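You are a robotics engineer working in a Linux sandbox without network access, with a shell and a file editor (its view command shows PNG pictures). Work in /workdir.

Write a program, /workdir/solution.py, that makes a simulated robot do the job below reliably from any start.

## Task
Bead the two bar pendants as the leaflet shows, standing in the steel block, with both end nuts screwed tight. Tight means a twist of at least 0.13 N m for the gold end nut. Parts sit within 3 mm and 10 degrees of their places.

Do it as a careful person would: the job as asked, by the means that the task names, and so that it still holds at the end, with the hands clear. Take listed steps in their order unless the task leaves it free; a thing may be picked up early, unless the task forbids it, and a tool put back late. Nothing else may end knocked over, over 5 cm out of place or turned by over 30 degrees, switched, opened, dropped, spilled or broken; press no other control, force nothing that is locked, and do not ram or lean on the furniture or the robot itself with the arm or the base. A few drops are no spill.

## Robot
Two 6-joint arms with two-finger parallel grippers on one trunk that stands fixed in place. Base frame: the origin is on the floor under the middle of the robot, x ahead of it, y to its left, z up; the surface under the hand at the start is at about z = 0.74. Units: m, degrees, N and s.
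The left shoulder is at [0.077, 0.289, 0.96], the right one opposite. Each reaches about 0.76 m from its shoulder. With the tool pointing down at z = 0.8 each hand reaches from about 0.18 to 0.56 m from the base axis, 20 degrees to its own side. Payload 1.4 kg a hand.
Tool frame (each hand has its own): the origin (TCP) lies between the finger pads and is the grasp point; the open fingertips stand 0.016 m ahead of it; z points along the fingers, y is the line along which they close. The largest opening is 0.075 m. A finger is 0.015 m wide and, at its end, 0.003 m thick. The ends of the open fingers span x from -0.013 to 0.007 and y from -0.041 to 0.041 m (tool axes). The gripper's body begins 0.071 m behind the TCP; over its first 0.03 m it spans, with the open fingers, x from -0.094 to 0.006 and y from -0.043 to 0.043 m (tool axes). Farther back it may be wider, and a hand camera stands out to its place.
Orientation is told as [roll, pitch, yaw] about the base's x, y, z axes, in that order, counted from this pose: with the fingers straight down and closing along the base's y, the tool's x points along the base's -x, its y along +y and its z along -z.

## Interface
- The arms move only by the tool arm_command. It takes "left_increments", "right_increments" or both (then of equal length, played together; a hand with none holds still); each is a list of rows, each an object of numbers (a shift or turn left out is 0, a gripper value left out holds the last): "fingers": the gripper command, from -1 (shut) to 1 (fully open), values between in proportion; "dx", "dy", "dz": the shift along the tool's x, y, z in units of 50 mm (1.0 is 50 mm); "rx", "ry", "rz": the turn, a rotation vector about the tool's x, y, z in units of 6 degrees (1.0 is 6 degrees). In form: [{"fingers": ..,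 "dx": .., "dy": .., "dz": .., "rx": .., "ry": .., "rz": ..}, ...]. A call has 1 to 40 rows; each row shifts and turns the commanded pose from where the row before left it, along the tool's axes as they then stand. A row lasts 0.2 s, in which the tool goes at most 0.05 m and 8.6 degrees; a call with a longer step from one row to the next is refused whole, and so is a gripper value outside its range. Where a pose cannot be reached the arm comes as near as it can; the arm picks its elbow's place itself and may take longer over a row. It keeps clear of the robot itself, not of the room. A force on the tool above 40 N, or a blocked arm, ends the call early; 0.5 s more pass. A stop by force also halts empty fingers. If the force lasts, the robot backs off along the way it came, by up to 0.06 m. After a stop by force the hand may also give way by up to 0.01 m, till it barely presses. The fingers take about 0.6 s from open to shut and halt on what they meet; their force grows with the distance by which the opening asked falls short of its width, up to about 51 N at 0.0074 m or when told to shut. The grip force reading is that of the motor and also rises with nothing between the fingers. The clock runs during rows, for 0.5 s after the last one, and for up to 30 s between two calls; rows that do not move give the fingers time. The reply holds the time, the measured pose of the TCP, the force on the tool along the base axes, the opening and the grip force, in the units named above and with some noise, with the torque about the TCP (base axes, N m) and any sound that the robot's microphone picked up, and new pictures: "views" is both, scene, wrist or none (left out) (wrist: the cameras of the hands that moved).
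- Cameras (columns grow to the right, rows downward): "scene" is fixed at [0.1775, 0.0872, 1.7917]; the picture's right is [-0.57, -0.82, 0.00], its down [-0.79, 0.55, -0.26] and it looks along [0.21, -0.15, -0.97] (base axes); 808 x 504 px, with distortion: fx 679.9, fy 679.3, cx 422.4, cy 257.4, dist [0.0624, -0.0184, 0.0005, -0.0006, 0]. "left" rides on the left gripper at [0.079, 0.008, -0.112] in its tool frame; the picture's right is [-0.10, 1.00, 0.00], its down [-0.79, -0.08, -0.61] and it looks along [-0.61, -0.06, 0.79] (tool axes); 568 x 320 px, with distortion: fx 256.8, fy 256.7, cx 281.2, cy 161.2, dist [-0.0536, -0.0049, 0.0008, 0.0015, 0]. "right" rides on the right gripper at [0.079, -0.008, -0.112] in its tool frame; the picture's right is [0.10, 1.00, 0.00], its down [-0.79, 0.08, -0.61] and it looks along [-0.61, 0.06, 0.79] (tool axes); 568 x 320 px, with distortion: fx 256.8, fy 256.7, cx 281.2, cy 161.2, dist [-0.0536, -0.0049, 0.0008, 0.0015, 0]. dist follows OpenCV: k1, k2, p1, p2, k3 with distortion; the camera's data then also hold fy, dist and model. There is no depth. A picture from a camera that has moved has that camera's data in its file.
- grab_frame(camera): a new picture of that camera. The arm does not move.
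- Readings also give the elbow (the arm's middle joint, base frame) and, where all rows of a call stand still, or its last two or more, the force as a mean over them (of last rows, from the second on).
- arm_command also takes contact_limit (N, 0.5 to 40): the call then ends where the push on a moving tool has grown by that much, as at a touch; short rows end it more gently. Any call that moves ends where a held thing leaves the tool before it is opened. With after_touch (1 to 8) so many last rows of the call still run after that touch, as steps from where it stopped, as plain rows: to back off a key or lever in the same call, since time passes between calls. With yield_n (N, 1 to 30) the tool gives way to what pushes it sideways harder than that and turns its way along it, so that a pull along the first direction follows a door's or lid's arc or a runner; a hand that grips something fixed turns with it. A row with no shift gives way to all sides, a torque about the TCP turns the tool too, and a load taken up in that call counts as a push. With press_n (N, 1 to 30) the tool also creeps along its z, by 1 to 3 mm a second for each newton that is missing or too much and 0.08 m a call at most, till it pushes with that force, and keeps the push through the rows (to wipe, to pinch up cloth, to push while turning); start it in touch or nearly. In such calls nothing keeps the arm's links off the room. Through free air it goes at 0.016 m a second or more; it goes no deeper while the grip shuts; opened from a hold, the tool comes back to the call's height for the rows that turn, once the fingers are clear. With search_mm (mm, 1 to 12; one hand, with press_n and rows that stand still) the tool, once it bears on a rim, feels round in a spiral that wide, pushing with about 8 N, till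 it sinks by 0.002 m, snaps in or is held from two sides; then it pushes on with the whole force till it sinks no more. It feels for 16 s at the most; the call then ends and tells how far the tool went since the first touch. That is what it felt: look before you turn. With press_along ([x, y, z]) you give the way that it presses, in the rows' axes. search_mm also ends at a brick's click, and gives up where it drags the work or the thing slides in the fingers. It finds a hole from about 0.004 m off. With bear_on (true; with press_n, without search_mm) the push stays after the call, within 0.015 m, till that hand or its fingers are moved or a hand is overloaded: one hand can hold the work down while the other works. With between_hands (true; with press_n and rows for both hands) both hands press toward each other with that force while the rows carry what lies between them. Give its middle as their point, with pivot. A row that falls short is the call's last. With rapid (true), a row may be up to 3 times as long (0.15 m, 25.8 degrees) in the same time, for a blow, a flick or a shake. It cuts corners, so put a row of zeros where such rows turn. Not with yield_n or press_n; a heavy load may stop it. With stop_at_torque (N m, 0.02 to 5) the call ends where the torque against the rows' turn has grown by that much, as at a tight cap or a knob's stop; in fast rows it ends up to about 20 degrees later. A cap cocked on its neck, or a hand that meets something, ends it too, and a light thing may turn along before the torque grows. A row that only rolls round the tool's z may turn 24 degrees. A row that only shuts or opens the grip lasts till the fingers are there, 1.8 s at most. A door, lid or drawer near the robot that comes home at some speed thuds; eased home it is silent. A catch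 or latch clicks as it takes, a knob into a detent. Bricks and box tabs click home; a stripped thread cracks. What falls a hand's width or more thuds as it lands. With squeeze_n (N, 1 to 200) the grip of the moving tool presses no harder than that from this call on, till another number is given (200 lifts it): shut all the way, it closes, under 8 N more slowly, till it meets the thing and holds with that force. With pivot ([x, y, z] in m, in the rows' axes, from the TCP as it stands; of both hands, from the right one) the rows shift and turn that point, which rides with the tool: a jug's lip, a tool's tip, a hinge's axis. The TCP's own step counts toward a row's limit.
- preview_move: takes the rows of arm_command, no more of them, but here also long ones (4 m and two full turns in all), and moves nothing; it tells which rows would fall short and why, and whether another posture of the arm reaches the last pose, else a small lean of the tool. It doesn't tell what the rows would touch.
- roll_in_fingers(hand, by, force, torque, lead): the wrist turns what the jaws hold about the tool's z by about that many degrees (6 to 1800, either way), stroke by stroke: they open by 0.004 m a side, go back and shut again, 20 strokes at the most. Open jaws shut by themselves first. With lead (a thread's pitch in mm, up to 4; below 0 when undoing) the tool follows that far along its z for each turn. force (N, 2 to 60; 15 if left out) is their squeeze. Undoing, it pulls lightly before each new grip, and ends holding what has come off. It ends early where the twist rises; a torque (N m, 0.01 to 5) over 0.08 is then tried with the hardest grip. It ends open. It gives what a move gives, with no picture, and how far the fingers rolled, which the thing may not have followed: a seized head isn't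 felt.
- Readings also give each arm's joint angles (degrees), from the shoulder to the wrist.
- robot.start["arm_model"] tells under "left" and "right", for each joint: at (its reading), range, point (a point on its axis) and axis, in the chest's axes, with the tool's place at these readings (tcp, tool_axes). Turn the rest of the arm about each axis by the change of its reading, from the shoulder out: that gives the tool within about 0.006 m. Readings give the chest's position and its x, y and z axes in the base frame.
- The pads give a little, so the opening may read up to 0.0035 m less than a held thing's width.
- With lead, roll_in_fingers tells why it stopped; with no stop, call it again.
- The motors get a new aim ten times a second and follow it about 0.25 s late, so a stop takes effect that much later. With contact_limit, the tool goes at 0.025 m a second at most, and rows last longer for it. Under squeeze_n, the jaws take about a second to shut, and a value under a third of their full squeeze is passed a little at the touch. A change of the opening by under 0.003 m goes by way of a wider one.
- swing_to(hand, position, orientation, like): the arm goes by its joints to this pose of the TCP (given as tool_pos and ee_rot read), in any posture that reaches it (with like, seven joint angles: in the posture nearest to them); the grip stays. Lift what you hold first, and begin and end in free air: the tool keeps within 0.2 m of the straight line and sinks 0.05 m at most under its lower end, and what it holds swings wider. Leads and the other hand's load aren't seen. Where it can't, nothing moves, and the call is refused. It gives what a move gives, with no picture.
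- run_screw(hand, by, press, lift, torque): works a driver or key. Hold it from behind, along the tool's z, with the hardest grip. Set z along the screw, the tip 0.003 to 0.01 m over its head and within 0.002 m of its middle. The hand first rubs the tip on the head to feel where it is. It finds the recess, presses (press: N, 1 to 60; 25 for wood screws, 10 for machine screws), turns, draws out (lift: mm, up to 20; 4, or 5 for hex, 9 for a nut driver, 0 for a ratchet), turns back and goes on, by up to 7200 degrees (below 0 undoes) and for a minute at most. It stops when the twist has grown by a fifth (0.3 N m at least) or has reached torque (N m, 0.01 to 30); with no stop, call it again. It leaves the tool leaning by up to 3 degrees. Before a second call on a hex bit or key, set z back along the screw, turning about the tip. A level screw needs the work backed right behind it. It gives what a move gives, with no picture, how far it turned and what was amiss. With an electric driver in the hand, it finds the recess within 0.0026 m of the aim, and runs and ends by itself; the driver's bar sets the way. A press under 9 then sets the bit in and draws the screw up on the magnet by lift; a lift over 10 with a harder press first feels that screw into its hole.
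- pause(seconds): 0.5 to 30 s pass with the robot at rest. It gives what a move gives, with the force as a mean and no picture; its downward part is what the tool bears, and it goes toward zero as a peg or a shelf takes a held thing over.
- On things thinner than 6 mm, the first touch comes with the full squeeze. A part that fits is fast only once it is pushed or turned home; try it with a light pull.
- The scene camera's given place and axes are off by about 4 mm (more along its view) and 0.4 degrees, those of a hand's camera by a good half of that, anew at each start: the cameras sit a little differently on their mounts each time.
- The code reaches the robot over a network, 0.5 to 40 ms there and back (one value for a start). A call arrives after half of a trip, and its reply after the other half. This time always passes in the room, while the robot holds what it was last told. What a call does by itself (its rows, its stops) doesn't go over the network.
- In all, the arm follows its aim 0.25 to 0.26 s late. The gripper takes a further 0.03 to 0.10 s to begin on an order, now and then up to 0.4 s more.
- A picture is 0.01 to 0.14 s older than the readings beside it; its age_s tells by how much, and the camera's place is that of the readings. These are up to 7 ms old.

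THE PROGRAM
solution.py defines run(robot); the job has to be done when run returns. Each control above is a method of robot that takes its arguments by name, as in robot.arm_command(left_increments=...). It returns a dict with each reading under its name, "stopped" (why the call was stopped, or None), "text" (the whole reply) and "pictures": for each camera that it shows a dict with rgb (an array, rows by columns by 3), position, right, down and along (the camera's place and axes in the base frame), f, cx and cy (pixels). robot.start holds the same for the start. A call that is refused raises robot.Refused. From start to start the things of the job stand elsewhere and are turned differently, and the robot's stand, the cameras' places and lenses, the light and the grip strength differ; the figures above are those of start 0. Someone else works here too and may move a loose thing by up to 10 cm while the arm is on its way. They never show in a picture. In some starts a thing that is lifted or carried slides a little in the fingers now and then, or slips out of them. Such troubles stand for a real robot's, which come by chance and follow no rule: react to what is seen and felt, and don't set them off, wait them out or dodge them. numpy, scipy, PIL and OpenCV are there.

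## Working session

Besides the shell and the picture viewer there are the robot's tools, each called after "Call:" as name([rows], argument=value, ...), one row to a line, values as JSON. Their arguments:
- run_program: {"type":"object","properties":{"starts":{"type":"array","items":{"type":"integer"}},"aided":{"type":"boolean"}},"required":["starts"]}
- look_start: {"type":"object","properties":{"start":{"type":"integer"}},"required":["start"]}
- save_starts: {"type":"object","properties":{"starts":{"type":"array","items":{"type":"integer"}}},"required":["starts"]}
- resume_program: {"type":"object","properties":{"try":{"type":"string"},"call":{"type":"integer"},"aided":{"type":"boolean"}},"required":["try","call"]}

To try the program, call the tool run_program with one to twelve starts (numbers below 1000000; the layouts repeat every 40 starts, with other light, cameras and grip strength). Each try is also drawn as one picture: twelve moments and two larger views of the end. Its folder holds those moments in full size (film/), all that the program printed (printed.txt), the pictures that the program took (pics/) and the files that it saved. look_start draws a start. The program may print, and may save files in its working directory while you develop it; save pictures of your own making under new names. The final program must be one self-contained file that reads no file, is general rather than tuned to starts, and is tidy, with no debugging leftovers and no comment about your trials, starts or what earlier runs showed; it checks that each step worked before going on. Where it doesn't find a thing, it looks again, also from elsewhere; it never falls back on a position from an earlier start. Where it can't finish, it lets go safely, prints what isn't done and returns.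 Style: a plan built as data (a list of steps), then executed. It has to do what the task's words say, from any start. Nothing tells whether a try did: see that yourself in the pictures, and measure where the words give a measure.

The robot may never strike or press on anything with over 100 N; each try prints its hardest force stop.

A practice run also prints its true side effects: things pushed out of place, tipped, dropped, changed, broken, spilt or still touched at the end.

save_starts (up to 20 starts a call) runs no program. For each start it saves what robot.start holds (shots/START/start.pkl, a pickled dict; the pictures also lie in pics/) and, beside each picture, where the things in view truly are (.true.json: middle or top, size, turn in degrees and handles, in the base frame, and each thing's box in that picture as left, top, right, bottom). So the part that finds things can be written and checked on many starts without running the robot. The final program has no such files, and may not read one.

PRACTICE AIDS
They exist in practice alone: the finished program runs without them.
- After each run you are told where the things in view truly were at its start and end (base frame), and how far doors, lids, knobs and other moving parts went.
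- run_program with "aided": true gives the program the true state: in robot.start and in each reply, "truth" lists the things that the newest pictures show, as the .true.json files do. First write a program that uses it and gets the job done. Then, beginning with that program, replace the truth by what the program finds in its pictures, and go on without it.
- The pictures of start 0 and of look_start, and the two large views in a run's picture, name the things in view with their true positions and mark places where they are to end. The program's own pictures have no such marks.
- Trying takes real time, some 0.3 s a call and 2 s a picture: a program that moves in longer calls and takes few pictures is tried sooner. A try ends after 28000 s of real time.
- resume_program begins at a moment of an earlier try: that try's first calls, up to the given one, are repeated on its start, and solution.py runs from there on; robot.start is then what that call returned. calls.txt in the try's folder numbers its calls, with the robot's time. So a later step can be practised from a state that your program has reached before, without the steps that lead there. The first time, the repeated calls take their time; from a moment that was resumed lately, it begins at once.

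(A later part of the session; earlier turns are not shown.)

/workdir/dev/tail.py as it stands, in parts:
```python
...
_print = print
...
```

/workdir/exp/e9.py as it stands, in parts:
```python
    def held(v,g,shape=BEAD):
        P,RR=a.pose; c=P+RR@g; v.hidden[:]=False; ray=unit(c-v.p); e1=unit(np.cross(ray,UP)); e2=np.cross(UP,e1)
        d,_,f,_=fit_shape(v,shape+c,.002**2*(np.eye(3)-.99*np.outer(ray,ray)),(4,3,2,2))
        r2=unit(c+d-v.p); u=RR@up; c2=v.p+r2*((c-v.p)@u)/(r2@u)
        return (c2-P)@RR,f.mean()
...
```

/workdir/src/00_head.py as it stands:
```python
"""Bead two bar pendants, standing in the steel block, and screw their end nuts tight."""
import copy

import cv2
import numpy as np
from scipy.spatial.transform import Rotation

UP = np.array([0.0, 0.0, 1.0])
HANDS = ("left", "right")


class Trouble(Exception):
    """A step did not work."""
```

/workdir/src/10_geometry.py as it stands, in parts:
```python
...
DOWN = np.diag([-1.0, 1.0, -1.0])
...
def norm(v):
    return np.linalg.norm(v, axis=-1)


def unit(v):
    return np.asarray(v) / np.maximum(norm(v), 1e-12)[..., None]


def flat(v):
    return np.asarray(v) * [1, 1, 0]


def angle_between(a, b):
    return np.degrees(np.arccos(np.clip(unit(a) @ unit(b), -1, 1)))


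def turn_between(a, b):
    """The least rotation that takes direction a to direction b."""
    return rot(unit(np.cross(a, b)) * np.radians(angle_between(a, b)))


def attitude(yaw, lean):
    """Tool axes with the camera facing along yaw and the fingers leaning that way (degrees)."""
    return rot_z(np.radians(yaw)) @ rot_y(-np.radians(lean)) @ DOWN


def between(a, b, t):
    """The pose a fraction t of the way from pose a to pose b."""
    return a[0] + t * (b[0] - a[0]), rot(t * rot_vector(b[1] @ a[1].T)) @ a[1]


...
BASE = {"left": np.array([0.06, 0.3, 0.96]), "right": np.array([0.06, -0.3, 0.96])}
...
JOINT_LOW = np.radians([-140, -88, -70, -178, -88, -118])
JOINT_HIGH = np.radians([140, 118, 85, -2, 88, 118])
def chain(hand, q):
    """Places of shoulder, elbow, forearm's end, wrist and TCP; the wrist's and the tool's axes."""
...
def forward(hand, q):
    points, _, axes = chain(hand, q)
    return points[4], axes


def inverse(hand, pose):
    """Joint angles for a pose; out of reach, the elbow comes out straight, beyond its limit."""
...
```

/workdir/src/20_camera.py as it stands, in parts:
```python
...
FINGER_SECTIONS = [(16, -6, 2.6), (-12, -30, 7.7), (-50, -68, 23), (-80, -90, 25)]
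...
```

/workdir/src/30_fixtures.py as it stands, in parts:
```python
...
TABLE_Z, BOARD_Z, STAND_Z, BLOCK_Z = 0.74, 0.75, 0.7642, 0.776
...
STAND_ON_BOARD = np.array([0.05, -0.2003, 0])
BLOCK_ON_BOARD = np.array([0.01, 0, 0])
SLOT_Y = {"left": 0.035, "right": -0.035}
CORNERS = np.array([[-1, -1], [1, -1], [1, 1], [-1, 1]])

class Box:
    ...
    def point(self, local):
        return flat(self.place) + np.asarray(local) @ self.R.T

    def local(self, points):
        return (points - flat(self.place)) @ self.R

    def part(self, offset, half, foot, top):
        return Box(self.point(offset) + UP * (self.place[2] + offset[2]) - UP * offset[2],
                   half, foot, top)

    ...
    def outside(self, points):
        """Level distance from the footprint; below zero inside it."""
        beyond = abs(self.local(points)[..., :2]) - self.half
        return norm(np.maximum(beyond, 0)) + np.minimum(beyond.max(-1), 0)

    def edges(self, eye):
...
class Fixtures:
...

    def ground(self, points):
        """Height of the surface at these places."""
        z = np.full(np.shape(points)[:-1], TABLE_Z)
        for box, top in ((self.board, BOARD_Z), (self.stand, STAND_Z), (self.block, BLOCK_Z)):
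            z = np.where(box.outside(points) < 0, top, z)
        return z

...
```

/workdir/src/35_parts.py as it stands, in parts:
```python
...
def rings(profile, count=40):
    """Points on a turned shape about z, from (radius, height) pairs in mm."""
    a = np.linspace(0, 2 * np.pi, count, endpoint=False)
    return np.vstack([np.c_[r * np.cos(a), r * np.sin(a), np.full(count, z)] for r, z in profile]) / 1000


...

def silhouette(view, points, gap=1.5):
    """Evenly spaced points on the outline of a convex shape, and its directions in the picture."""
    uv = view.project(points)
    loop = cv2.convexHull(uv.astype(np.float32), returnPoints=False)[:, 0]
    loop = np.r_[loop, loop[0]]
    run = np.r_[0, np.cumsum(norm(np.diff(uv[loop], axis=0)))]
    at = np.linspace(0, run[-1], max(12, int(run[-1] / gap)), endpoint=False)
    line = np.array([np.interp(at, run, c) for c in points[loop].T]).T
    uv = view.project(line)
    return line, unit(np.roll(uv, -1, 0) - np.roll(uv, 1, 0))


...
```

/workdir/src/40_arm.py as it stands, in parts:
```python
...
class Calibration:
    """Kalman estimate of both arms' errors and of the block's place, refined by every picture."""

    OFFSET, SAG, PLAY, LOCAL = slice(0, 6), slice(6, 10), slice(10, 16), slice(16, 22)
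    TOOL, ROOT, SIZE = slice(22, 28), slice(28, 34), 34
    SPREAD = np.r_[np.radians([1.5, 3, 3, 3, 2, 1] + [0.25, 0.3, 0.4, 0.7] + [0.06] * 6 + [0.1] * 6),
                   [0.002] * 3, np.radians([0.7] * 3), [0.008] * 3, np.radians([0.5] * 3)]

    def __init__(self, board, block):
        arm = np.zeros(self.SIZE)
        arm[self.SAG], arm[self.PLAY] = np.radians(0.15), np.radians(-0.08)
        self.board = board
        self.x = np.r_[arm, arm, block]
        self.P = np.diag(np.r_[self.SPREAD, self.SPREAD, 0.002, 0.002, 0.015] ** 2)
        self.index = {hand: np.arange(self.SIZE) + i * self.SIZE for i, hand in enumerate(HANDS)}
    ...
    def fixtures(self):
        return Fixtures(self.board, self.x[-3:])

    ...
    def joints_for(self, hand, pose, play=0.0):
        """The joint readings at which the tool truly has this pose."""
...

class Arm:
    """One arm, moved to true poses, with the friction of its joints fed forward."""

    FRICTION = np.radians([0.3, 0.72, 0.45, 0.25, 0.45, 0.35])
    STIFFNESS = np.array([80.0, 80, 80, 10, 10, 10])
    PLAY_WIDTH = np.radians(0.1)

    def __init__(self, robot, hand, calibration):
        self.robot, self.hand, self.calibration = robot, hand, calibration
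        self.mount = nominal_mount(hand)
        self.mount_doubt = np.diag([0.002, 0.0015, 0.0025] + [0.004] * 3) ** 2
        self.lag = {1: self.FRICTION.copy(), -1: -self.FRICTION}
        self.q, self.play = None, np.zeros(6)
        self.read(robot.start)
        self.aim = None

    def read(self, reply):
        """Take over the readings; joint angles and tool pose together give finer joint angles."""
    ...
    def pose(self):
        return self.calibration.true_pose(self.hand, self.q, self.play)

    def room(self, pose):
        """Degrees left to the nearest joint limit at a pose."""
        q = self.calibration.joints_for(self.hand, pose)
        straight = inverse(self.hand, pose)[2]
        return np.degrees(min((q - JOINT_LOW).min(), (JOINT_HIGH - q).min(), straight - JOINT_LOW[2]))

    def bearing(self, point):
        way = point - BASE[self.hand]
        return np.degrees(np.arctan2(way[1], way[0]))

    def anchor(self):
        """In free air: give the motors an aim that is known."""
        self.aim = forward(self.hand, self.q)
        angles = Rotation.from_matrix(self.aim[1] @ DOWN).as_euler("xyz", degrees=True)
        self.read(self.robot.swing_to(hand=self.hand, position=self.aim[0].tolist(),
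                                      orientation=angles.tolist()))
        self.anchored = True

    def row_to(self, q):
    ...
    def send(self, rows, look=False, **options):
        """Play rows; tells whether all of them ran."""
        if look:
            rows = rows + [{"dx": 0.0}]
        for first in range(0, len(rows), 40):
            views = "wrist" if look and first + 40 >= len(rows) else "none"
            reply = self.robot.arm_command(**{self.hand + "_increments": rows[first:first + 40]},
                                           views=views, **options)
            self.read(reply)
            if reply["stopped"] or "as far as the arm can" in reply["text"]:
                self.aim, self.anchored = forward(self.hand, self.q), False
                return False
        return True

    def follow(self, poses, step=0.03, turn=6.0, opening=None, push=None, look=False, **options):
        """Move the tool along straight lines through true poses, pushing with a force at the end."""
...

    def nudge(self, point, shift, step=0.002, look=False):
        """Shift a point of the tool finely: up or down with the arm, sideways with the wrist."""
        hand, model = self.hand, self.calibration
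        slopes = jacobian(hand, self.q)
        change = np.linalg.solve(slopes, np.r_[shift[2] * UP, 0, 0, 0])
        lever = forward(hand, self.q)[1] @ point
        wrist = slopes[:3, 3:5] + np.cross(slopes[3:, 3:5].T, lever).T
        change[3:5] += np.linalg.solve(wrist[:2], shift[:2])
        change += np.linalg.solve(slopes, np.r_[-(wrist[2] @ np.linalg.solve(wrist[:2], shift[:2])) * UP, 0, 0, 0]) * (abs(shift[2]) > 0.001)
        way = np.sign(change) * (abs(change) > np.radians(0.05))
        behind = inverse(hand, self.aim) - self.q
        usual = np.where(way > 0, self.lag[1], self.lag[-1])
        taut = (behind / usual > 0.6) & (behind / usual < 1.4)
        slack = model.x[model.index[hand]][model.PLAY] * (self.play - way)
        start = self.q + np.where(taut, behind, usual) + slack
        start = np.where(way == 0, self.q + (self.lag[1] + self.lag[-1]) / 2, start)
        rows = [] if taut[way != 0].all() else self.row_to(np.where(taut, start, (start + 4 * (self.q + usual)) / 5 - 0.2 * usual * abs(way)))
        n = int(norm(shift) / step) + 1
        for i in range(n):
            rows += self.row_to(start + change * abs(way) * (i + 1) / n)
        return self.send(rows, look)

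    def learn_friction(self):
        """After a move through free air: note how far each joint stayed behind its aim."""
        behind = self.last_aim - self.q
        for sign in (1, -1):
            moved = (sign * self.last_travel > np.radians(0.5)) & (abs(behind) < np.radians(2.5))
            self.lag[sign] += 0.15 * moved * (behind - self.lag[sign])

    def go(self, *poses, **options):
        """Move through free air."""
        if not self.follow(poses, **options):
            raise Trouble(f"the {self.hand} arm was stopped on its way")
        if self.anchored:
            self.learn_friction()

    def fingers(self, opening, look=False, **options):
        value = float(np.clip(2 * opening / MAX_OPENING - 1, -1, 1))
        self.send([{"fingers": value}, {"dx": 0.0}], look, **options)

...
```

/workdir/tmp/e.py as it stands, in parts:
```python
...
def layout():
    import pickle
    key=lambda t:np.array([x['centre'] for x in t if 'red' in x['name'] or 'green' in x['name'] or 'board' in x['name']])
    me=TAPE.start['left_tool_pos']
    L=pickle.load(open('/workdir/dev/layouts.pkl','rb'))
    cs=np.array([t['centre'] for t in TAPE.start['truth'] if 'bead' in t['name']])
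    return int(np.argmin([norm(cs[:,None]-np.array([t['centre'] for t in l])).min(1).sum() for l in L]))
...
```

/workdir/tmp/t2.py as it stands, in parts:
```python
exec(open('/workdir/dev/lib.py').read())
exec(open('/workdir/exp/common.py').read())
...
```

View /workdir/tmp/a.png

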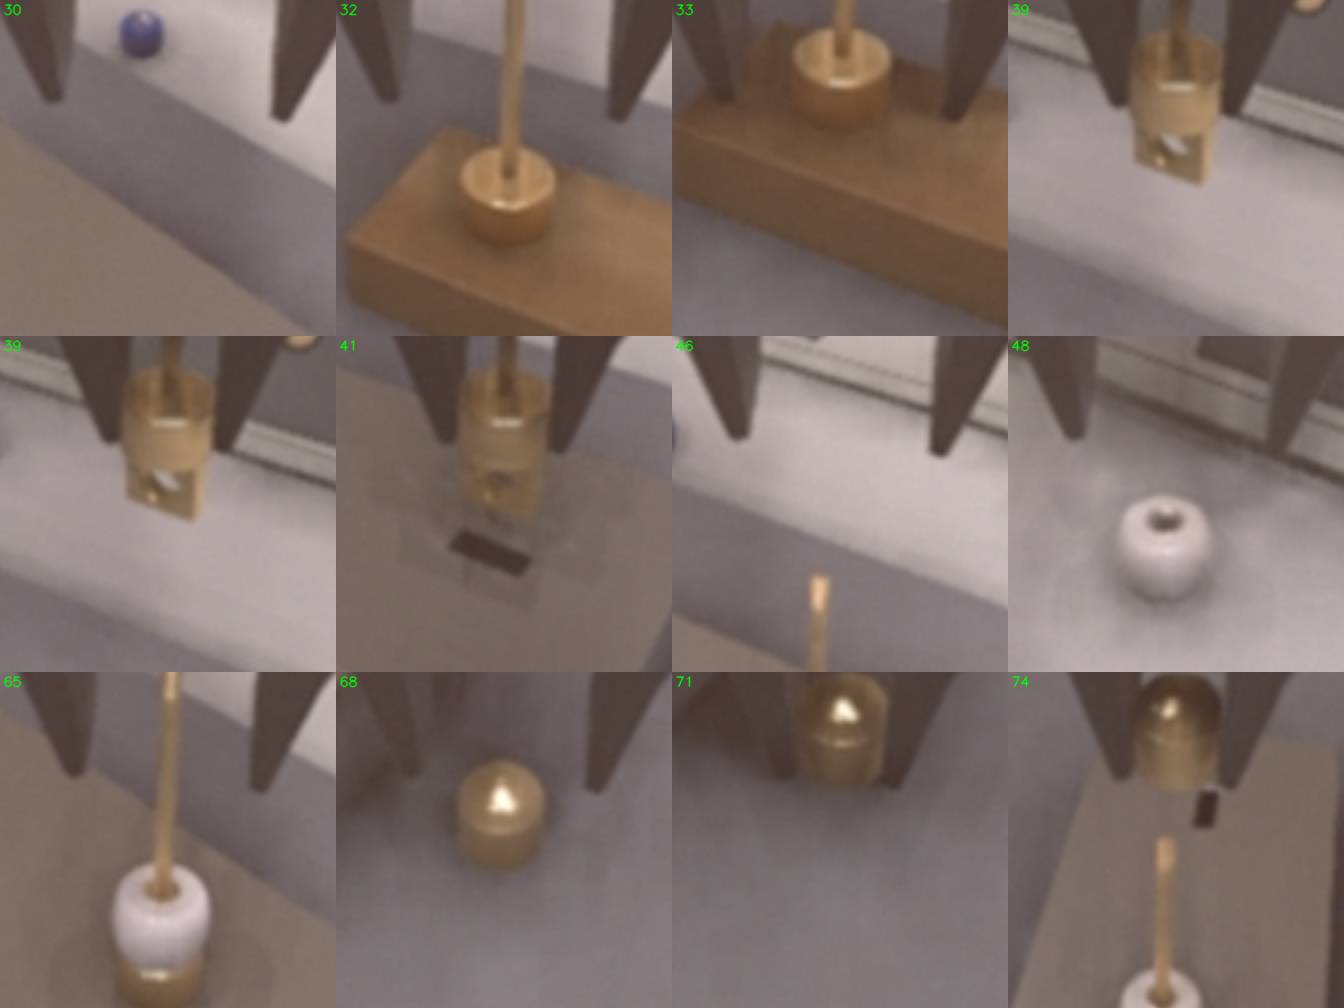

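```bash
cd /workdir
python3 - <<'E'
import re
s=open('src/40_arm.py').read()
i=s.index('    def nudge('); j=s.index('    def learn_friction')
s=s[:i]+s[j:]
s=s.replace('''[0.002] * 3, np.radians([0.7] * 3), [0.008] * 3,''','''[0.002] * 3, np.radians([0.7] * 3), [0.01] * 3,''')
s=s.replace('''    def room(self, pose):
        """Degrees left to the nearest joint limit at a pose."""
        q = self.calibration.joints_for(self.hand, pose)
        straight = inverse(self.hand, pose)[2]
        return np.degrees(min((q - JOINT_LOW).min(), (JOINT_HIGH - q).min(), straight - JOINT_LOW[2]))
''','''    def place(self, point):
        """Where a point of the tool is."""
        p, R = self.pose
        return p + R @ point

    def reaches(self, pose, margin=5.0):
        """Whether a pose is so many degrees inside the joints' limits, and clear of the trunk."""
        q = self.calibration.joints_for(self.hand, pose)
        points, _, R = chain(self.hand, q)
        if (min((q - JOINT_LOW).min(), (JOINT_HIGH - q).min()) < np.radians(margin)
                or norm(points[4] - pose[0]) > 0.06 or norm(flat(points[3] - BASE[self.hand])) < 0.2):
            return False
        beyond = (points[4] + BULKY_POINTS[:, :3] @ R.T)[:, ::2] - TRUNK_CORNER
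        return bool((box_distance(beyond) > BULKY_POINTS[:, 3] + 0.001 * margin).all())

    def eased(self, pose):
        """A pose near this one, at its height, that is well in reach."""
        base = BASE[self.hand]
        easy = (flat(base) + 0.36 * unit(flat(pose[0] - base)) + UP * pose[0][2],
                attitude(self.bearing(pose[0]), 15))
        trials = (between(pose, easy, t) for t in np.arange(0, 1, 0.04))
        return next((trial for trial in trials if self.reaches(trial)), easy)

    def way_up(self, pose):
        """Poses from a low pose up to the height of travel."""
        p, R = pose
        heights = [z for z in p[2] + np.array([0.012, 0.035, 0.07, 0.11]) if z < TRAVEL_Z - 0.01]
        way = [(flat(p) + UP * z, R) for z in heights + [max(TRAVEL_Z, p[2])]]
        return [self.eased(step) if step[0][2] > p[2] + 0.02 else step for step in way]
''')
s=s.replace('''    def fingers(self, opening''','''    def travel(self, goal, **options):
        """Go up, across and down to a pose."""
        up, down = self.way_up(self.pose), self.way_up(goal)[::-1]
        ends = []
        for p, R in (up[-1], down[0]):
            yaw, lean = yaw_and_lean(R)
            ends.append(np.r_[p, (yaw - self.bearing(p) + 180) % 360 - 180, lean])
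        change = abs(ends[1] - ends[0])
        count = int(max(norm(change[:3]) / 0.038, norm(change[3:]) / 7)) + 1
        across = [self.eased((v[:3], attitude(self.bearing(v[:3]) + v[3], v[4])))
                  for v in np.linspace(*ends, count + 1)[1:-1]]
        self.go(*up, *across, *down, goal, step=0.042, turn=8.3, **options)

    def press_down(self, point, place, R, most=0.008):
        """Lower a point of the tool onto a place till it bears on something. Tells if it does."""
        for depth in np.arange(0.004, most + 0.0045, 0.0025):
            self.follow([pose_for(point, place - depth * UP, R)], step=0.0025)
            if self.place(point)[2] - (place[2] - depth) > 0.003:
                return True
        return False

    def fingers(self, opening''')
s=s.replace('''                self.aim, self.anchored = forward(self.hand, self.q), False
                return False
        return True''','''                self.anchor()
                return False
        return True''')
s=s.replace('''        """In free air: give the motors an aim that is known."""
        self.aim = forward(self.hand, self.q)
        angles = Rotation.from_matrix(self.aim[1] @ DOWN).as_euler("xyz", degrees=True)
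        self.read(self.robot.swing_to(hand=self.hand, position=self.aim[0].tolist(),
                                      orientation=angles.tolist()))
        self.anchored = True
''','''        """Give the motors an aim that is known: the pose that they are at."""
        self.aim = forward(self.hand, self.q)
        angles = Rotation.from_matrix(self.aim[1] @ DOWN).as_euler("xyz", degrees=True)
        try:
            self.read(self.robot.swing_to(hand=self.hand, position=self.aim[0].tolist(),
                                          orientation=angles.tolist()))
            self.anchored = True
        except self.robot.Refused:
            self.anchored = False
''')
s=s.replace('''        self.aim = None

''','''        self.aim, self.anchored = None, False

''')
s=s.replace('''        if self.anchored:
            self.learn_friction()
''','''        if self.anchored:
            self.learn_friction()
        else:
            self.anchor()
''')
s=s.replace('''class Arm:
''','''TRAVEL_Z = 0.9
TRUNK_CORNER = np.array([0.164, 0.855])
BULKY_POINTS = np.array([[0.086, y, -0.117, 0.017] for y in (-0.008, 0.008)]
                        + [[x, s * y, z, 0.004] for s in (-1, 1) for x, y, z in (
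                            (0.007, 0.035, 0.016), (0.007, 0.057, -0.055), (-0.092, 0.057, -0.055),
                            (0.007, 0.045, -0.1), (-0.092, 0.045, -0.1))])


class Arm:
''')
open('src/40_arm.py','w').write(s)
s=open('src/10_geometry.py').read()
s=s.replace('''def between(a, b, t):''','''def yaw_and_lean(R):
    yaw = np.arctan2(-R[0, 1], R[1, 1])
    return np.degrees(yaw), np.degrees(np.arctan2(-R[2, 0], -R[2, 2]))


def pose_for(point, place, R):
    """The pose that brings a point of the tool to a place."""
    return place - R @ point, R


def box_distance(beyond):
    """Distance from a box, given how far a point is beyond it along each axis."""
    return norm(np.maximum(beyond, 0)) + np.minimum(beyond.max(-1), 0)


def between(a, b, t):''')
open('src/10_geometry.py','w').write(s)
s=open('src/30_fixtures.py').read()
s=s.replace('''        beyond = abs(self.local(points)[..., :2]) - self.half
        return norm(np.maximum(beyond, 0)) + np.minimum(beyond.max(-1), 0)
''','''        return box_distance(abs(self.local(points)[..., :2]) - self.half)

    def distance(self, points):
        return box_distance(np.stack([self.outside(points), points[..., 2] - self.top], -1))
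''')
s=s.replace('''CORNERS =''','''BARS_IN_STAND = np.array([[0, 0.03, STAND_Z], [0, -0.03, STAND_Z]])
PINS = np.array([[x, y, BOARD_Z + 0.004] for x in (-0.055, 0, 0.055)
                 for y in (0.126, 0.174, 0.222, 0.27) if x < 0.05 or y > 0.2])
CORNERS =''')
s=s.replace('''    def ground(self, points):''','''    def slot(self, side):
        return self.slots[side].point(UP * BLOCK_Z)

    def ground(self, points):''')
open('src/30_fixtures.py','w').write(s)
s=open('src/35_parts.py').read()
i=s.index('BEAD = '); j=s.index('def silhouette')
s=s[:i]+'''Kind = namedtuple("Kind", "points half radius width squeeze")
BEAD = Kind(rings([(r, s * z) for r, z in ((5.3, 6), (6.4, 5.5), (7.1, 4.4), (7.4, 2)) for s in (-1, 1)]),
            0.006, 0.0075, 0.0137, 15)
NUT = Kind(rings([(6.5, -8)] + [(6.5 * np.cos(a), 1.5 + 6.5 * np.sin(a)) for a in np.linspace(0, 1.5, 8)]),
           0.008, 0.0065, 0.0124, 20)
BAR = Kind(rings([(7, -4.5), (7, 4.5)]), 0.0045, 0.007, 0.013, 30)
ROD = rings([(1.5, -20), (1.5, -0.8), (0.9, 0)], 16)
TAB_LENGTH, BAR_HEIGHT = 0.012, 0.064


class Part:
    """A bead (named by its colour), a nut, or a bar, whose middle is taken to be its collar's."""

    def __init__(self, name, centre, axis=UP):
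        self.name, self.centre, self.axis = name, np.array(centre, float), np.array(axis, float)
        self.kind = {"nut": NUT, "bar": BAR}.get(name, BEAD)

    def moved(self, centre, axis=None):
        return Part(self.name, centre, self.axis if axis is None else axis)

    @property
    def tilt(self):
        return angle_between(self.axis, UP)

    @property
    def points(self):
        return self.centre + self.kind.points @ turn_between(UP, self.axis).T

    @property
    def depth(self):
        """How far its lowest point is below its middle."""
        return self.centre[2] - self.points[:, 2].min()

    def balls(self):
        """Balls (x, y, z, radius) that take up its room."""
        balls = [np.r_[self.centre, 0.008]]
        if self.kind is BAR:
            balls += [np.r_[self.centre + h * self.axis, 0.004] for h in np.arange(0.008, 0.06, 0.005)]
        return balls


'''+s[j:]
open('src/35_parts.py','w').write(s)
s=open('src/00_head.py').read()
s=s.replace('import copy\n','import copy\nfrom collections import namedtuple\nfrom itertools import product\n')
open('src/00_head.py','w').write(s)
E
cat > src/50_space.py <<'E'
# ---------------------------------------------------------------- room for the hand

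PAD_EDGE, FINGER_TIP = 0.0067, 0.016
BODY_BOXES = np.array([[[-0.094, -0.045, -0.11], [0.007, 0.045, -0.066]],
                       [[0.0, -0.021, -0.133], [0.099, 0.021, -0.103]]])


def finger_section(z):
    """The far edge and the thickness of a finger at places along it."""
    along, far, thick = np.array(FINGER_SECTIONS[::-1]).T / 1000
    return np.interp(z, along, far), np.interp(z, along, thick)


def fingertip(R):
    """The lowest point of the fingertips' ends, midway between them, in the tool frame."""
    return np.array([0.0062 if R[2, 0] < 0 else -0.006, 0, FINGER_TIP])


def pad_point(R, height, shift):
    """The point of the pads that is at a height above the fingertips, a shift ahead of the middle."""
    up, corner = R[2], fingertip(R)
    x = -0.0028 * up[0] - shift
    return np.array([x, 0, corner[2] + (height - up[0] * (x - corner[0])) / up[2]])


class Space:
    """What stands in a hand's way: the fixtures, balls for small things, and the things around."""

    def __init__(self, fixtures, balls):
        self.fixtures = fixtures
        self.balls = np.vstack([np.c_[fixtures.board.point(PINS), np.full(len(PINS), 0.0025)], *balls])

    def clearance(self, pose, narrow, wide, floor):
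        """The least gap to the hand while it opens from narrow to wide; its tips may be on the floor."""
        p, R = pose
        centres, radii = (self.balls[:, :3] - p) @ R, self.balls[:, 3]
        x, y, z = centres.T
        far, thick = finger_section(z)
        gaps = [box_distance(np.c_[np.maximum(x - PAD_EDGE, 0.76 * (far - x)),
                                   np.maximum(narrow / 2 - abs(y), abs(y) - wide / 2 - thick),
                                   np.maximum(z - FINGER_TIP, -0.085 - z)]) - radii]
        gaps += [box_distance(np.maximum(low - centres, centres - high)) - radii - 0.003
                 for low, high in BODY_BOXES]
        fingers, body = self.hand_points(pose, narrow, wide)
        gaps.append(body[:, 2] - self.fixtures.ground(body) - 0.004)
        for box in (self.fixtures.board, self.fixtures.stand, self.fixtures.block):
            if box.top > floor + 0.002:
                gaps += [box.distance(fingers), box.distance(body) - 0.004]
        return np.hstack(gaps).min()

    @staticmethod
    def hand_points(pose, narrow, wide):
        """Points on the fingers' edges, and on the corners of the gripper's body and the camera."""
        z = np.r_[np.arange(16, -31, -3), -40, -50, -65, -80] / 1000
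        far, thick = finger_section(z)
        fingers = np.vstack([np.c_[PAD_EDGE + t * (far - PAD_EDGE), side * y, z] for side in (-1, 1)
                             for t in (0, 0.5, 1) for y in (narrow / 2 + 0 * z, wide / 2 + thick)])
        body = [corner for box in BODY_BOXES for corner in product(*box.T)]
        body += [(-0.09, side * (wide / 2 + 0.024), -0.055) for side in (-1, 1)]
        return pose[0] + fingers @ pose[1].T, pose[0] + np.array(body) @ pose[1].T

    def overhang(self, pose, wide, place):
        """How far the hand stands out past a place toward the leaflet or the things beside the board."""
        x, y, z = self.fixtures.board.local(np.vstack(self.hand_points(pose, 0, wide))).T
        at = self.fixtures.board.local(place)
        ahead = (x - 0.5 * (z - TABLE_Z)).max() - max(0.15, at[0] + 0.016)
        aside = (abs(y) * (z < TABLE_Z + 0.07)).max() - max(0.42, abs(at[1]) + 0.03)
        return max(ahead, aside, 0)

    def risk(self, arm, pose, narrow, wide, floor):
        """A cost for coming down to a pose: none with room to spare, infinite if it can't be done."""
        if not (arm.reaches(pose) and arm.reaches((pose[0] + 0.012 * UP, pose[1]))):
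            return np.inf
        gap = self.clearance(pose, narrow, wide, floor)
        if gap > 0:
            gap = min(gap, *(self.clearance(step, wide, wide, floor) for step in arm.way_up(pose)[1:]))
        if gap < 0:
            return np.inf
        return 8 * max(0, 1 - gap / 0.005) ** 2 + self.overhang(pose, wide, pose[0]) / 0.01


def cheapest(options, extra_cost):
    """Of (cost, option) pairs, the option that costs least once its extra cost is added; or None."""
    best, choice = np.inf, None
    for cost, option in sorted(options, key=lambda pair: pair[0]):
        if cost >= best:
            break
        cost += extra_cost(option)
        if cost < best:
            best, choice = cost, option
    return choice
E
```

```text
(no output)
```

```bash
cd /workdir && cat > src/55_choices.py <<'E'
# ---------------------------------------------------------------- choosing grips and places

Grip = namedtuple("Grip", "arm R point opening")
Hold = namedtuple("Hold", "arm part point axis")
LEANS = (-28, -22, -15, -7, 0, 6, 12, 17, 21, 25, 28, 33, 38, 42, 45)
STRINGING_LEANS = (11, 29)
TURNS = (0, 15, -15, 30, -30, 45, -45, 60, -60, 75, -75, 90, -90)
TURNING_SPOT = {"left": np.array([0.375, 0.27, BOARD_Z]), "right": np.array([0.375, -0.27, BOARD_Z])}


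def upright_lean(hold):
    """The lean of the tool at which the held part stands upright."""
    lean = np.degrees(np.arctan2(-hold.axis[0], -hold.axis[2]))
    return (lean + 80) % 180 - 80 if hold.part.kind is BEAD else lean


class Choices:
    """Ways to take a part toward one of the two slots, with the room as it is now."""

    def __init__(self, arms, fixtures, others, strung, side):
        self.arms, self.fixtures, self.side = arms, fixtures, side
        loose = [ball for part in others for ball in part.balls()]
        bars = {s: [np.r_[fixtures.slot(s) + h * UP, 0.009] for h in np.arange(0, 0.071, 0.01)]
                for s in HANDS if strung[s]}
        self.space = Space(fixtures, loose + sum(bars.values(), []))
        bars.pop(side, None)
        self.slot_space = Space(fixtures, loose + sum(bars.values(), []))
        self.known = {}

    def over_slot(self, hold, yaw=None):
        """The tool's axes for putting a held part on, or None if that can't be done as it is held."""
        arm, lean, slot = hold.arm, upright_lean(hold), self.fixtures.slot(self.side)
        if abs(hold.axis[1]) > 0.3 or not STRINGING_LEANS[0] < lean < STRINGING_LEANS[1]:
            return None
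        if hold.part.kind is BAR:
            heights = (0.005, 0.032)
            yaws = [yaw + np.degrees(self.fixtures.block.place[2]) + half for half in (0, 180)]
        else:
            heights = (0.036, BAR_HEIGHT + 0.022)
            yaws = [arm.bearing(slot) + turn for turn in TURNS[:7]]
        for R in (attitude(yaw, lean) for yaw in yaws):
            low, high = (pose_for(hold.point, slot + h * UP, R) for h in heights)
            if arm.reaches(high) and self.slot_space.risk(arm, low, 0.013, 0.024, BLOCK_Z) < 2:
                return R
        return None

    def free_spots(self):
        """Places on the board with nothing near them."""
        fixtures = self.fixtures
        grid = product(np.linspace(-0.084, 0.084, 7), np.linspace(-0.28, 0.28, 21), [BOARD_Z])
        spots = fixtures.board.point(np.array(list(grid)))
        balls = self.space.balls
        gap = (norm(flat(spots[:, None] - balls[:, :3])) - 2.5 * balls[:, 3]).min(1)
        return spots[(gap > 0.022) & (fixtures.block.outside(spots) > 0.03)
                     & (fixtures.stand.outside(spots) > 0.03)]

    def handy(self, spot):
        """Whether an arm could take an upright part straight from a spot to the slot."""
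        key = tuple(spot)
        if key not in self.known:
            ends = (spot + 0.01 * UP, self.fixtures.slot(self.side) + 0.09 * UP)
            self.known[key] = any(all(arm.reaches((p, attitude(arm.bearing(p), 22)), 7) for p in ends)
                                  for arm in self.arms.values())
        return self.known[key]

    def put_down(self, hold):
        """(cost, place of the part's middle, the tool's axes) for putting a held part on the board.

        It is stood upright where the wrist allows, else laid where the next grip can do that.
        """
        arm, slot = hold.arm, self.fixtures.slot(self.side)
        by_ends = abs(hold.axis[1]) > 0.7
        options = []
        for lean in LEANS:
            tilt = 90 if by_ends else abs((upright_lean(hold) - lean + 180) % 360 - 180)
            stands = tilt < 27
            if not stands and abs(tilt - 90) > 20:
                continue
            cost = (tilt / 10 if stands else 8 + abs(tilt - 90) / 8) + abs(lean - 12) / 60
            for spot, turn in product(self.free_spots(), TURNS[:1] + TURNS[3:5] + TURNS[7:9]):
                if stands:
                    away = 5 * norm(spot - slot) + 3 * (not self.handy(spot))
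                else:
                    away = 15 * norm(spot - TURNING_SPOT[arm.hand])
                options.append((cost + away + abs(turn) / 60, (cost + away, spot, turn, lean)))

        def placing(option):
            cost, spot, turn, lean = option
            R = attitude(arm.bearing(spot) + turn, lean)
            height = max(hold.part.moved(spot, R @ hold.axis).depth, R[2] @ (hold.point - fingertip(R)))
            return cost, spot + height * UP, R

        def risk(option):
            _, place, R = placing(option)
            return self.space.risk(arm, pose_for(hold.point, place, R), 0.013, 0.026, BOARD_Z)

        choice = cheapest(options, risk)
        return choice and placing(choice)

    def onward_cost(self, hold, yaw):
        """The cost of what must follow a grip."""
        bar = hold.part.kind is BAR
        key = (hold.arm.hand, round(upright_lean(hold)), abs(hold.axis[1]) > 0.7, bar and round(yaw))
        if key not in self.known:
            if self.over_slot(hold, yaw - np.degrees(self.fixtures.stand.place[2])) is not None:
                self.known[key] = 0
            else:
                placing = None if bar else self.put_down(hold)
                self.known[key] = 5 + placing[0] if placing else np.inf
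        return self.known[key]

    def grip(self, part, last_arm):
        """The best way to grip a part, or None."""
        floor = float(self.fixtures.ground(part.centre))
        height = max(part.centre[2] - floor, 0.0055)
        options = []
        for arm in self.arms.values():
            bearing = arm.bearing(part.centre)
            turns = TURNS
            if part.tilt > 15:
                along = np.degrees(np.arctan2(part.axis[1], part.axis[0])) - bearing
                turns = (along + np.arange(0, 360, 90 if abs(part.tilt - 90) < 15 else 180) + 180) % 360 - 180
            for turn, lean, shift, opening in product(turns, LEANS, (0, 0.0025, -0.0025), (0.027, 0.022)):
                cost = (abs(lean - 20) / 12 + abs(turn) / 60 + abs(shift) / 0.003
                        + (opening < 0.025) + 0.3 * (arm is not last_arm))
                options.append((cost, (arm, bearing + turn, lean, shift, opening)))

        def grip_of(option):
            arm, yaw, lean, shift, opening = option
            R = attitude(yaw, lean)
            by_ends = abs(part.axis @ R[:, 1]) > 0.7
            return Grip(arm, R, pad_point(R, height, shift), opening + 0.003 * by_ends)

        def extra_cost(option):
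            arm, R, point, opening = grip_of(option)
            pose = pose_for(point, flat(part.centre) + (floor + height) * UP, R)
            cost = self.space.risk(arm, pose, part.kind.width, opening, floor)
            if cost == np.inf:
                return cost
            tips = pose[0] + (fingertip(R) + np.outer([-0.5, 0.5], [0, opening, 0])) @ R.T
            if floor == BOARD_Z:
                cost += np.clip(1 + self.fixtures.board.outside(tips).min() / 0.004, 0, 2) * 4
            return cost + self.onward_cost(Hold(arm, part, point, part.axis @ R), option[1])

        choice = cheapest(options, extra_cost)
        return choice and grip_of(choice)
E
cat > tmp/t.py <<'E'
exec(open('/workdir/dev/lib.py').read())
import time
L=pickle.load(open('dev/layouts.pkl','rb'))
class R0: start=pickle.load(open('shots/0/start.pkl','rb'))
def nm(t): 
    n=t['name']; return 'bar' if 'bar' in n else 'nut' if 'nut' in n else n.split()[0]
SIDE=dict(red='left',white='left',black='left',green='right',blue='right',yellow='right')
rng=np.random.default_rng(0)
for k,l in enumerate(L):
    if len(sys.argv)>1 and k%2!=int(sys.argv[1]): continue
    st=pickle.load(open(f'shots/{k}/start.pkl','rb'))
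    B=[np.array(t['centre'])*[1,1,0] for t in l if 'board' in t['name']]
    B=B[0] if B else [np.array(t['centre'])*[1,1,0]-[0,.27,0] for t in l if 'pink' in t['name']][0]
    cal=Calibration(B,B+BLOCK_ON_BOARD); arms={h:Arm(R0,h,cal) for h in HANDS}; F=cal.fixtures()
    parts=[Part('bar',p+UP*.0045) for p in F.board.point(STAND_ON_BOARD+BARS_IN_STAND)]
    for t in l:
        if 'bead' in t['name'].split() or 'nut' in t['name']:
            a=np.radians(t['tilt']); b=rng.uniform(0,7); ax=np.array([np.sin(a)*np.cos(b),np.sin(a)*np.sin(b),np.cos(a)])
            if nm(t)!='nut' and ax[2]<0: ax=-ax
            parts.append(Part(nm(t),t['centre'],ax))
    strung={'left':[],'right':[]}; out=[]; t0=time.time()
    for name,side in zip('bar bar red green white blue black yellow white blue nut nut'.split(),HANDS*6):
        c=[p for p in parts if p.name==name]
        if not c: out.append('?'+name); continue
        p=max(c,key=lambda p:p.centre[1]); parts.remove(p); s=''
        for it in range(5):
            ch=Choices(arms,F,parts,strung,side); g=ch.grip(p,None)
            if g is None: s+=' NONE %s %s'%(name,p.centre); break
            yaw,lean=yaw_and_lean(g.R); h=Hold(g.arm,p,g.point,p.axis@g.R)
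            fl=float(F.ground(p.centre)); gap=ch.space.clearance(pose_for(g.point,p.centre,g.R),p.kind.width,g.opening,fl)
            s+='%s%d'%(g.arm.hand[0],round(lean))+('/%d'%round((yaw-g.arm.bearing(p.centre)+180)%360-180) if abs(yaw-g.arm.bearing(p.centre))>5 else '')+('[%.1f]'%(gap*1e3) if gap<.003 else '')
            if ch.over_slot(h,yaw) is not None: break
            _,pl,R=ch.put_down(h); ax=R@h.axis
            if p.kind is BEAD and ax[2]<0: ax=-ax
            s+='>%d(%d)>'%(round(yaw_and_lean(R)[1]),round(angle_between(ax,UP)))
            ax=UP if angle_between(ax,UP)<35 else unit(flat(ax))
            p=p.moved(flat(pl)+UP*(.75+p.moved(pl,ax).depth),ax)
        out.append(s); strung[side].append(name)
    _print(k,'%.0fs'%(time.time()-t0),*out)
E
(python3 tmp/t.py 0 > tmp/o0.txt 2>&1 &  python3 tmp/t.py 1 > tmp/o1.txt 2>&1; wait); cat tmp/o0.txt tmp/o1.txt | sort -n
```

```text
0 1s r21 r21 l21 l21 l21 l21 l21 l21 r28 l21 l21 r21
1 2s r21 r21 r25 l25 l21 l25 l21 r21 l21 r21 r21 r21
2 30s r21 r21 r21/30 l21 l21 l21 l21 r33/30>33(0)>r21/15 r25 r0>0(0)>r21 l12/-15 r21
3 8s r25 r21 l21 l21 l21/-15 l21 r28/15 r33>33(0)>l25 l21 l21 r25/60 r21
4 30s r21 r21 l21 l21 r33/45>33(0)>l21/-15 l21 l25 r21/15 l17 l0>0(0)>l21 l12/-15 r21
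5 2s r21 r21 l21 l25/15 r21 r21 l21 r21 l21 r17/15 r21 r21
6 11s r21 r21 r21 r21 l25 r21 l25 r33/30>33(0)>r25 l25 r21 r21 r21
7 5s r21 r21 r21 l21 l21 l21 l21 l21/15 r21 r33/67>-15(3)>r21 r21 r21
8 6s r21 r21 l21 l25 l21 l25 l21 l25 r33>33(0)>r25 r21 r21 r21
9 1s r21 r21 r21 l21 l25 l21 l21 l21/-30 l21 l21 r21 r21
10 29s r21 r21 r21 r21 l25 l21>21(0)>r21 l25 r25 r21/-30 r21 r21 r21
11 16s r21 r21 l21 l25 l21 l25 l21 r17/-30 l21 r21 r21 r17/-13>-22(90)>r45>-28(17)>r21
12 1s r21 r21 l21 r21 l21 l21 l21 l21 l21/-15 l21 r21 r21
13 66s r21 r21 r21 r21 r21 l45>45(0)>r21/-15 l21>21(0)>r21 l21>21(0)>r21 r21 l33>33(0)>r21/-15 r21 r21
14 13s r21 r21 l21 l21 l-22/-74>45(23)>l21/-15 r28/30 l17/-15 l21 l21 r21/15 r21 r25
15 19s r21 r21 l21 l25 l21 l28/15[1.5] l21 l25 r21/15 r21 r21 r21/9>21(90)>r-28>45(17)>r25
16 25s r21 r21 r0/-60>0(0)>l17 l21 l21/-15 r25 r33/90>33(0)>l21 l21 l25 l25/-60[2.1] r25/60  NONE nut [ 0.34 -0.42  0.75]
17 1s r21 r21 l12/15 l25 l21 l21 r21 l21/15 l28 l21 r21 r21
18 7s r21 r21 l21 r25/30 l21 l25 l42>42(0)>r25 r21 l21 l25 r21 r21
19 34s r21 r21 r21 l21>21(0)>r21 l25 r21/60 l25 r21 r33/15>33(0)>r21/-15 r21 r21 r21
20 58s l21 r21 l21 l21 l21/-45 r21/30 r33/30>33(0)>l21/-30 l33/-45>33(0)>r21/15 l21/13>21(90)>l45>-28(17)>l21 l21 r21 r21/-68>-15(93)>r45>-28(17)>l21
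21 1s r21 r21 l21 l21 l21 l21 l21 l21/15 l21 l17/-15 r21 r21
22 1s r21 r21 l21/15 r21 l21 l21 l25 l21/15 r25 r21 r21 r21
23 32s r21 r21 r21 r21 l25/15 r25 l25 l21>21(0)>r21 r21 r21 r21 r21
24 3s r21 r21 l21 r21 l25/-60 r25/30 l21 l21 l25 l21 l21 r21
25 4s r21 r21 r21 r21 l28 l25 l28/30 l21 r25 r21/30 r21  NONE nut [ 0.55 -0.29  0.75]
26 2s r21 r21 r21 l21 l21 l21/30 l21/15 l21 l21/-60 l21/15 l21 r21
27 15s r21 r21 r21 l21/-15 l21 r28/82>-22(1)>r21 l21/15 l21 l21 r0/-8>0(90)>r45>-28(17)>r21 r21 r21/15
28 11s r21 r21 l21 l42/-40>-28(20)>l21 l25 l21 l21 l21 r21 l21 r21 r21
29 2s r21 r21 l25/-15 r25/-15 r21 r21 r21 r21/15 r21 r21 r21 r21
30 1s r21 r21 r21/15 l17/30 l21 l21/15 r21/15 r25/-15 l21 r21 r21 r21
31 16s r21 r21 l28/15 r21/30 l21 l21/-30 l21 l21 r21 l21 r21/-16>21(90)>r-22>45(23)>l21/-30 r21
32 12s r21 r21 r21/-15 r21/-45 l25 r28 l25 r21/-60 l25 r21/45 r21 r17/15[2.1]
33 2s r21 r21 r21 r25 l21 l21 l21/-30 l21 l21/90 l21 r21 r21
34 3s r21 r21 r25 r21/15 l21 r21/15 l21/-15 r21/15 l25/30 r21 l21 r21
35 1s l21 r21 l21 l21 l21 l12/45 l21 l28 l21 r21/15 r21 r21
36 9s r21 r21 l21/-15[1.6] l21 l21 l21 l21 l21 l25/30 r21 r21/-15 r21
37 43s r21 r21 l21/30 l21 l21  NONE blue [ 0.26 -0.01  0.75] l21/15 r21 l25 l21/-15 r21 r6/9>45(90)>r21>21(90)>r21>21(90)>r21>21(90)>r21>21(90)>
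38 14s r21 r21 r25 l21 l0/15>0(0)>l21 l21 l21/-30 l21 l21 r25 r21 r21
39 0s l21 r21 l21 l21 r21 r21 l21/15 l21 l25 l21 l21 r21
```

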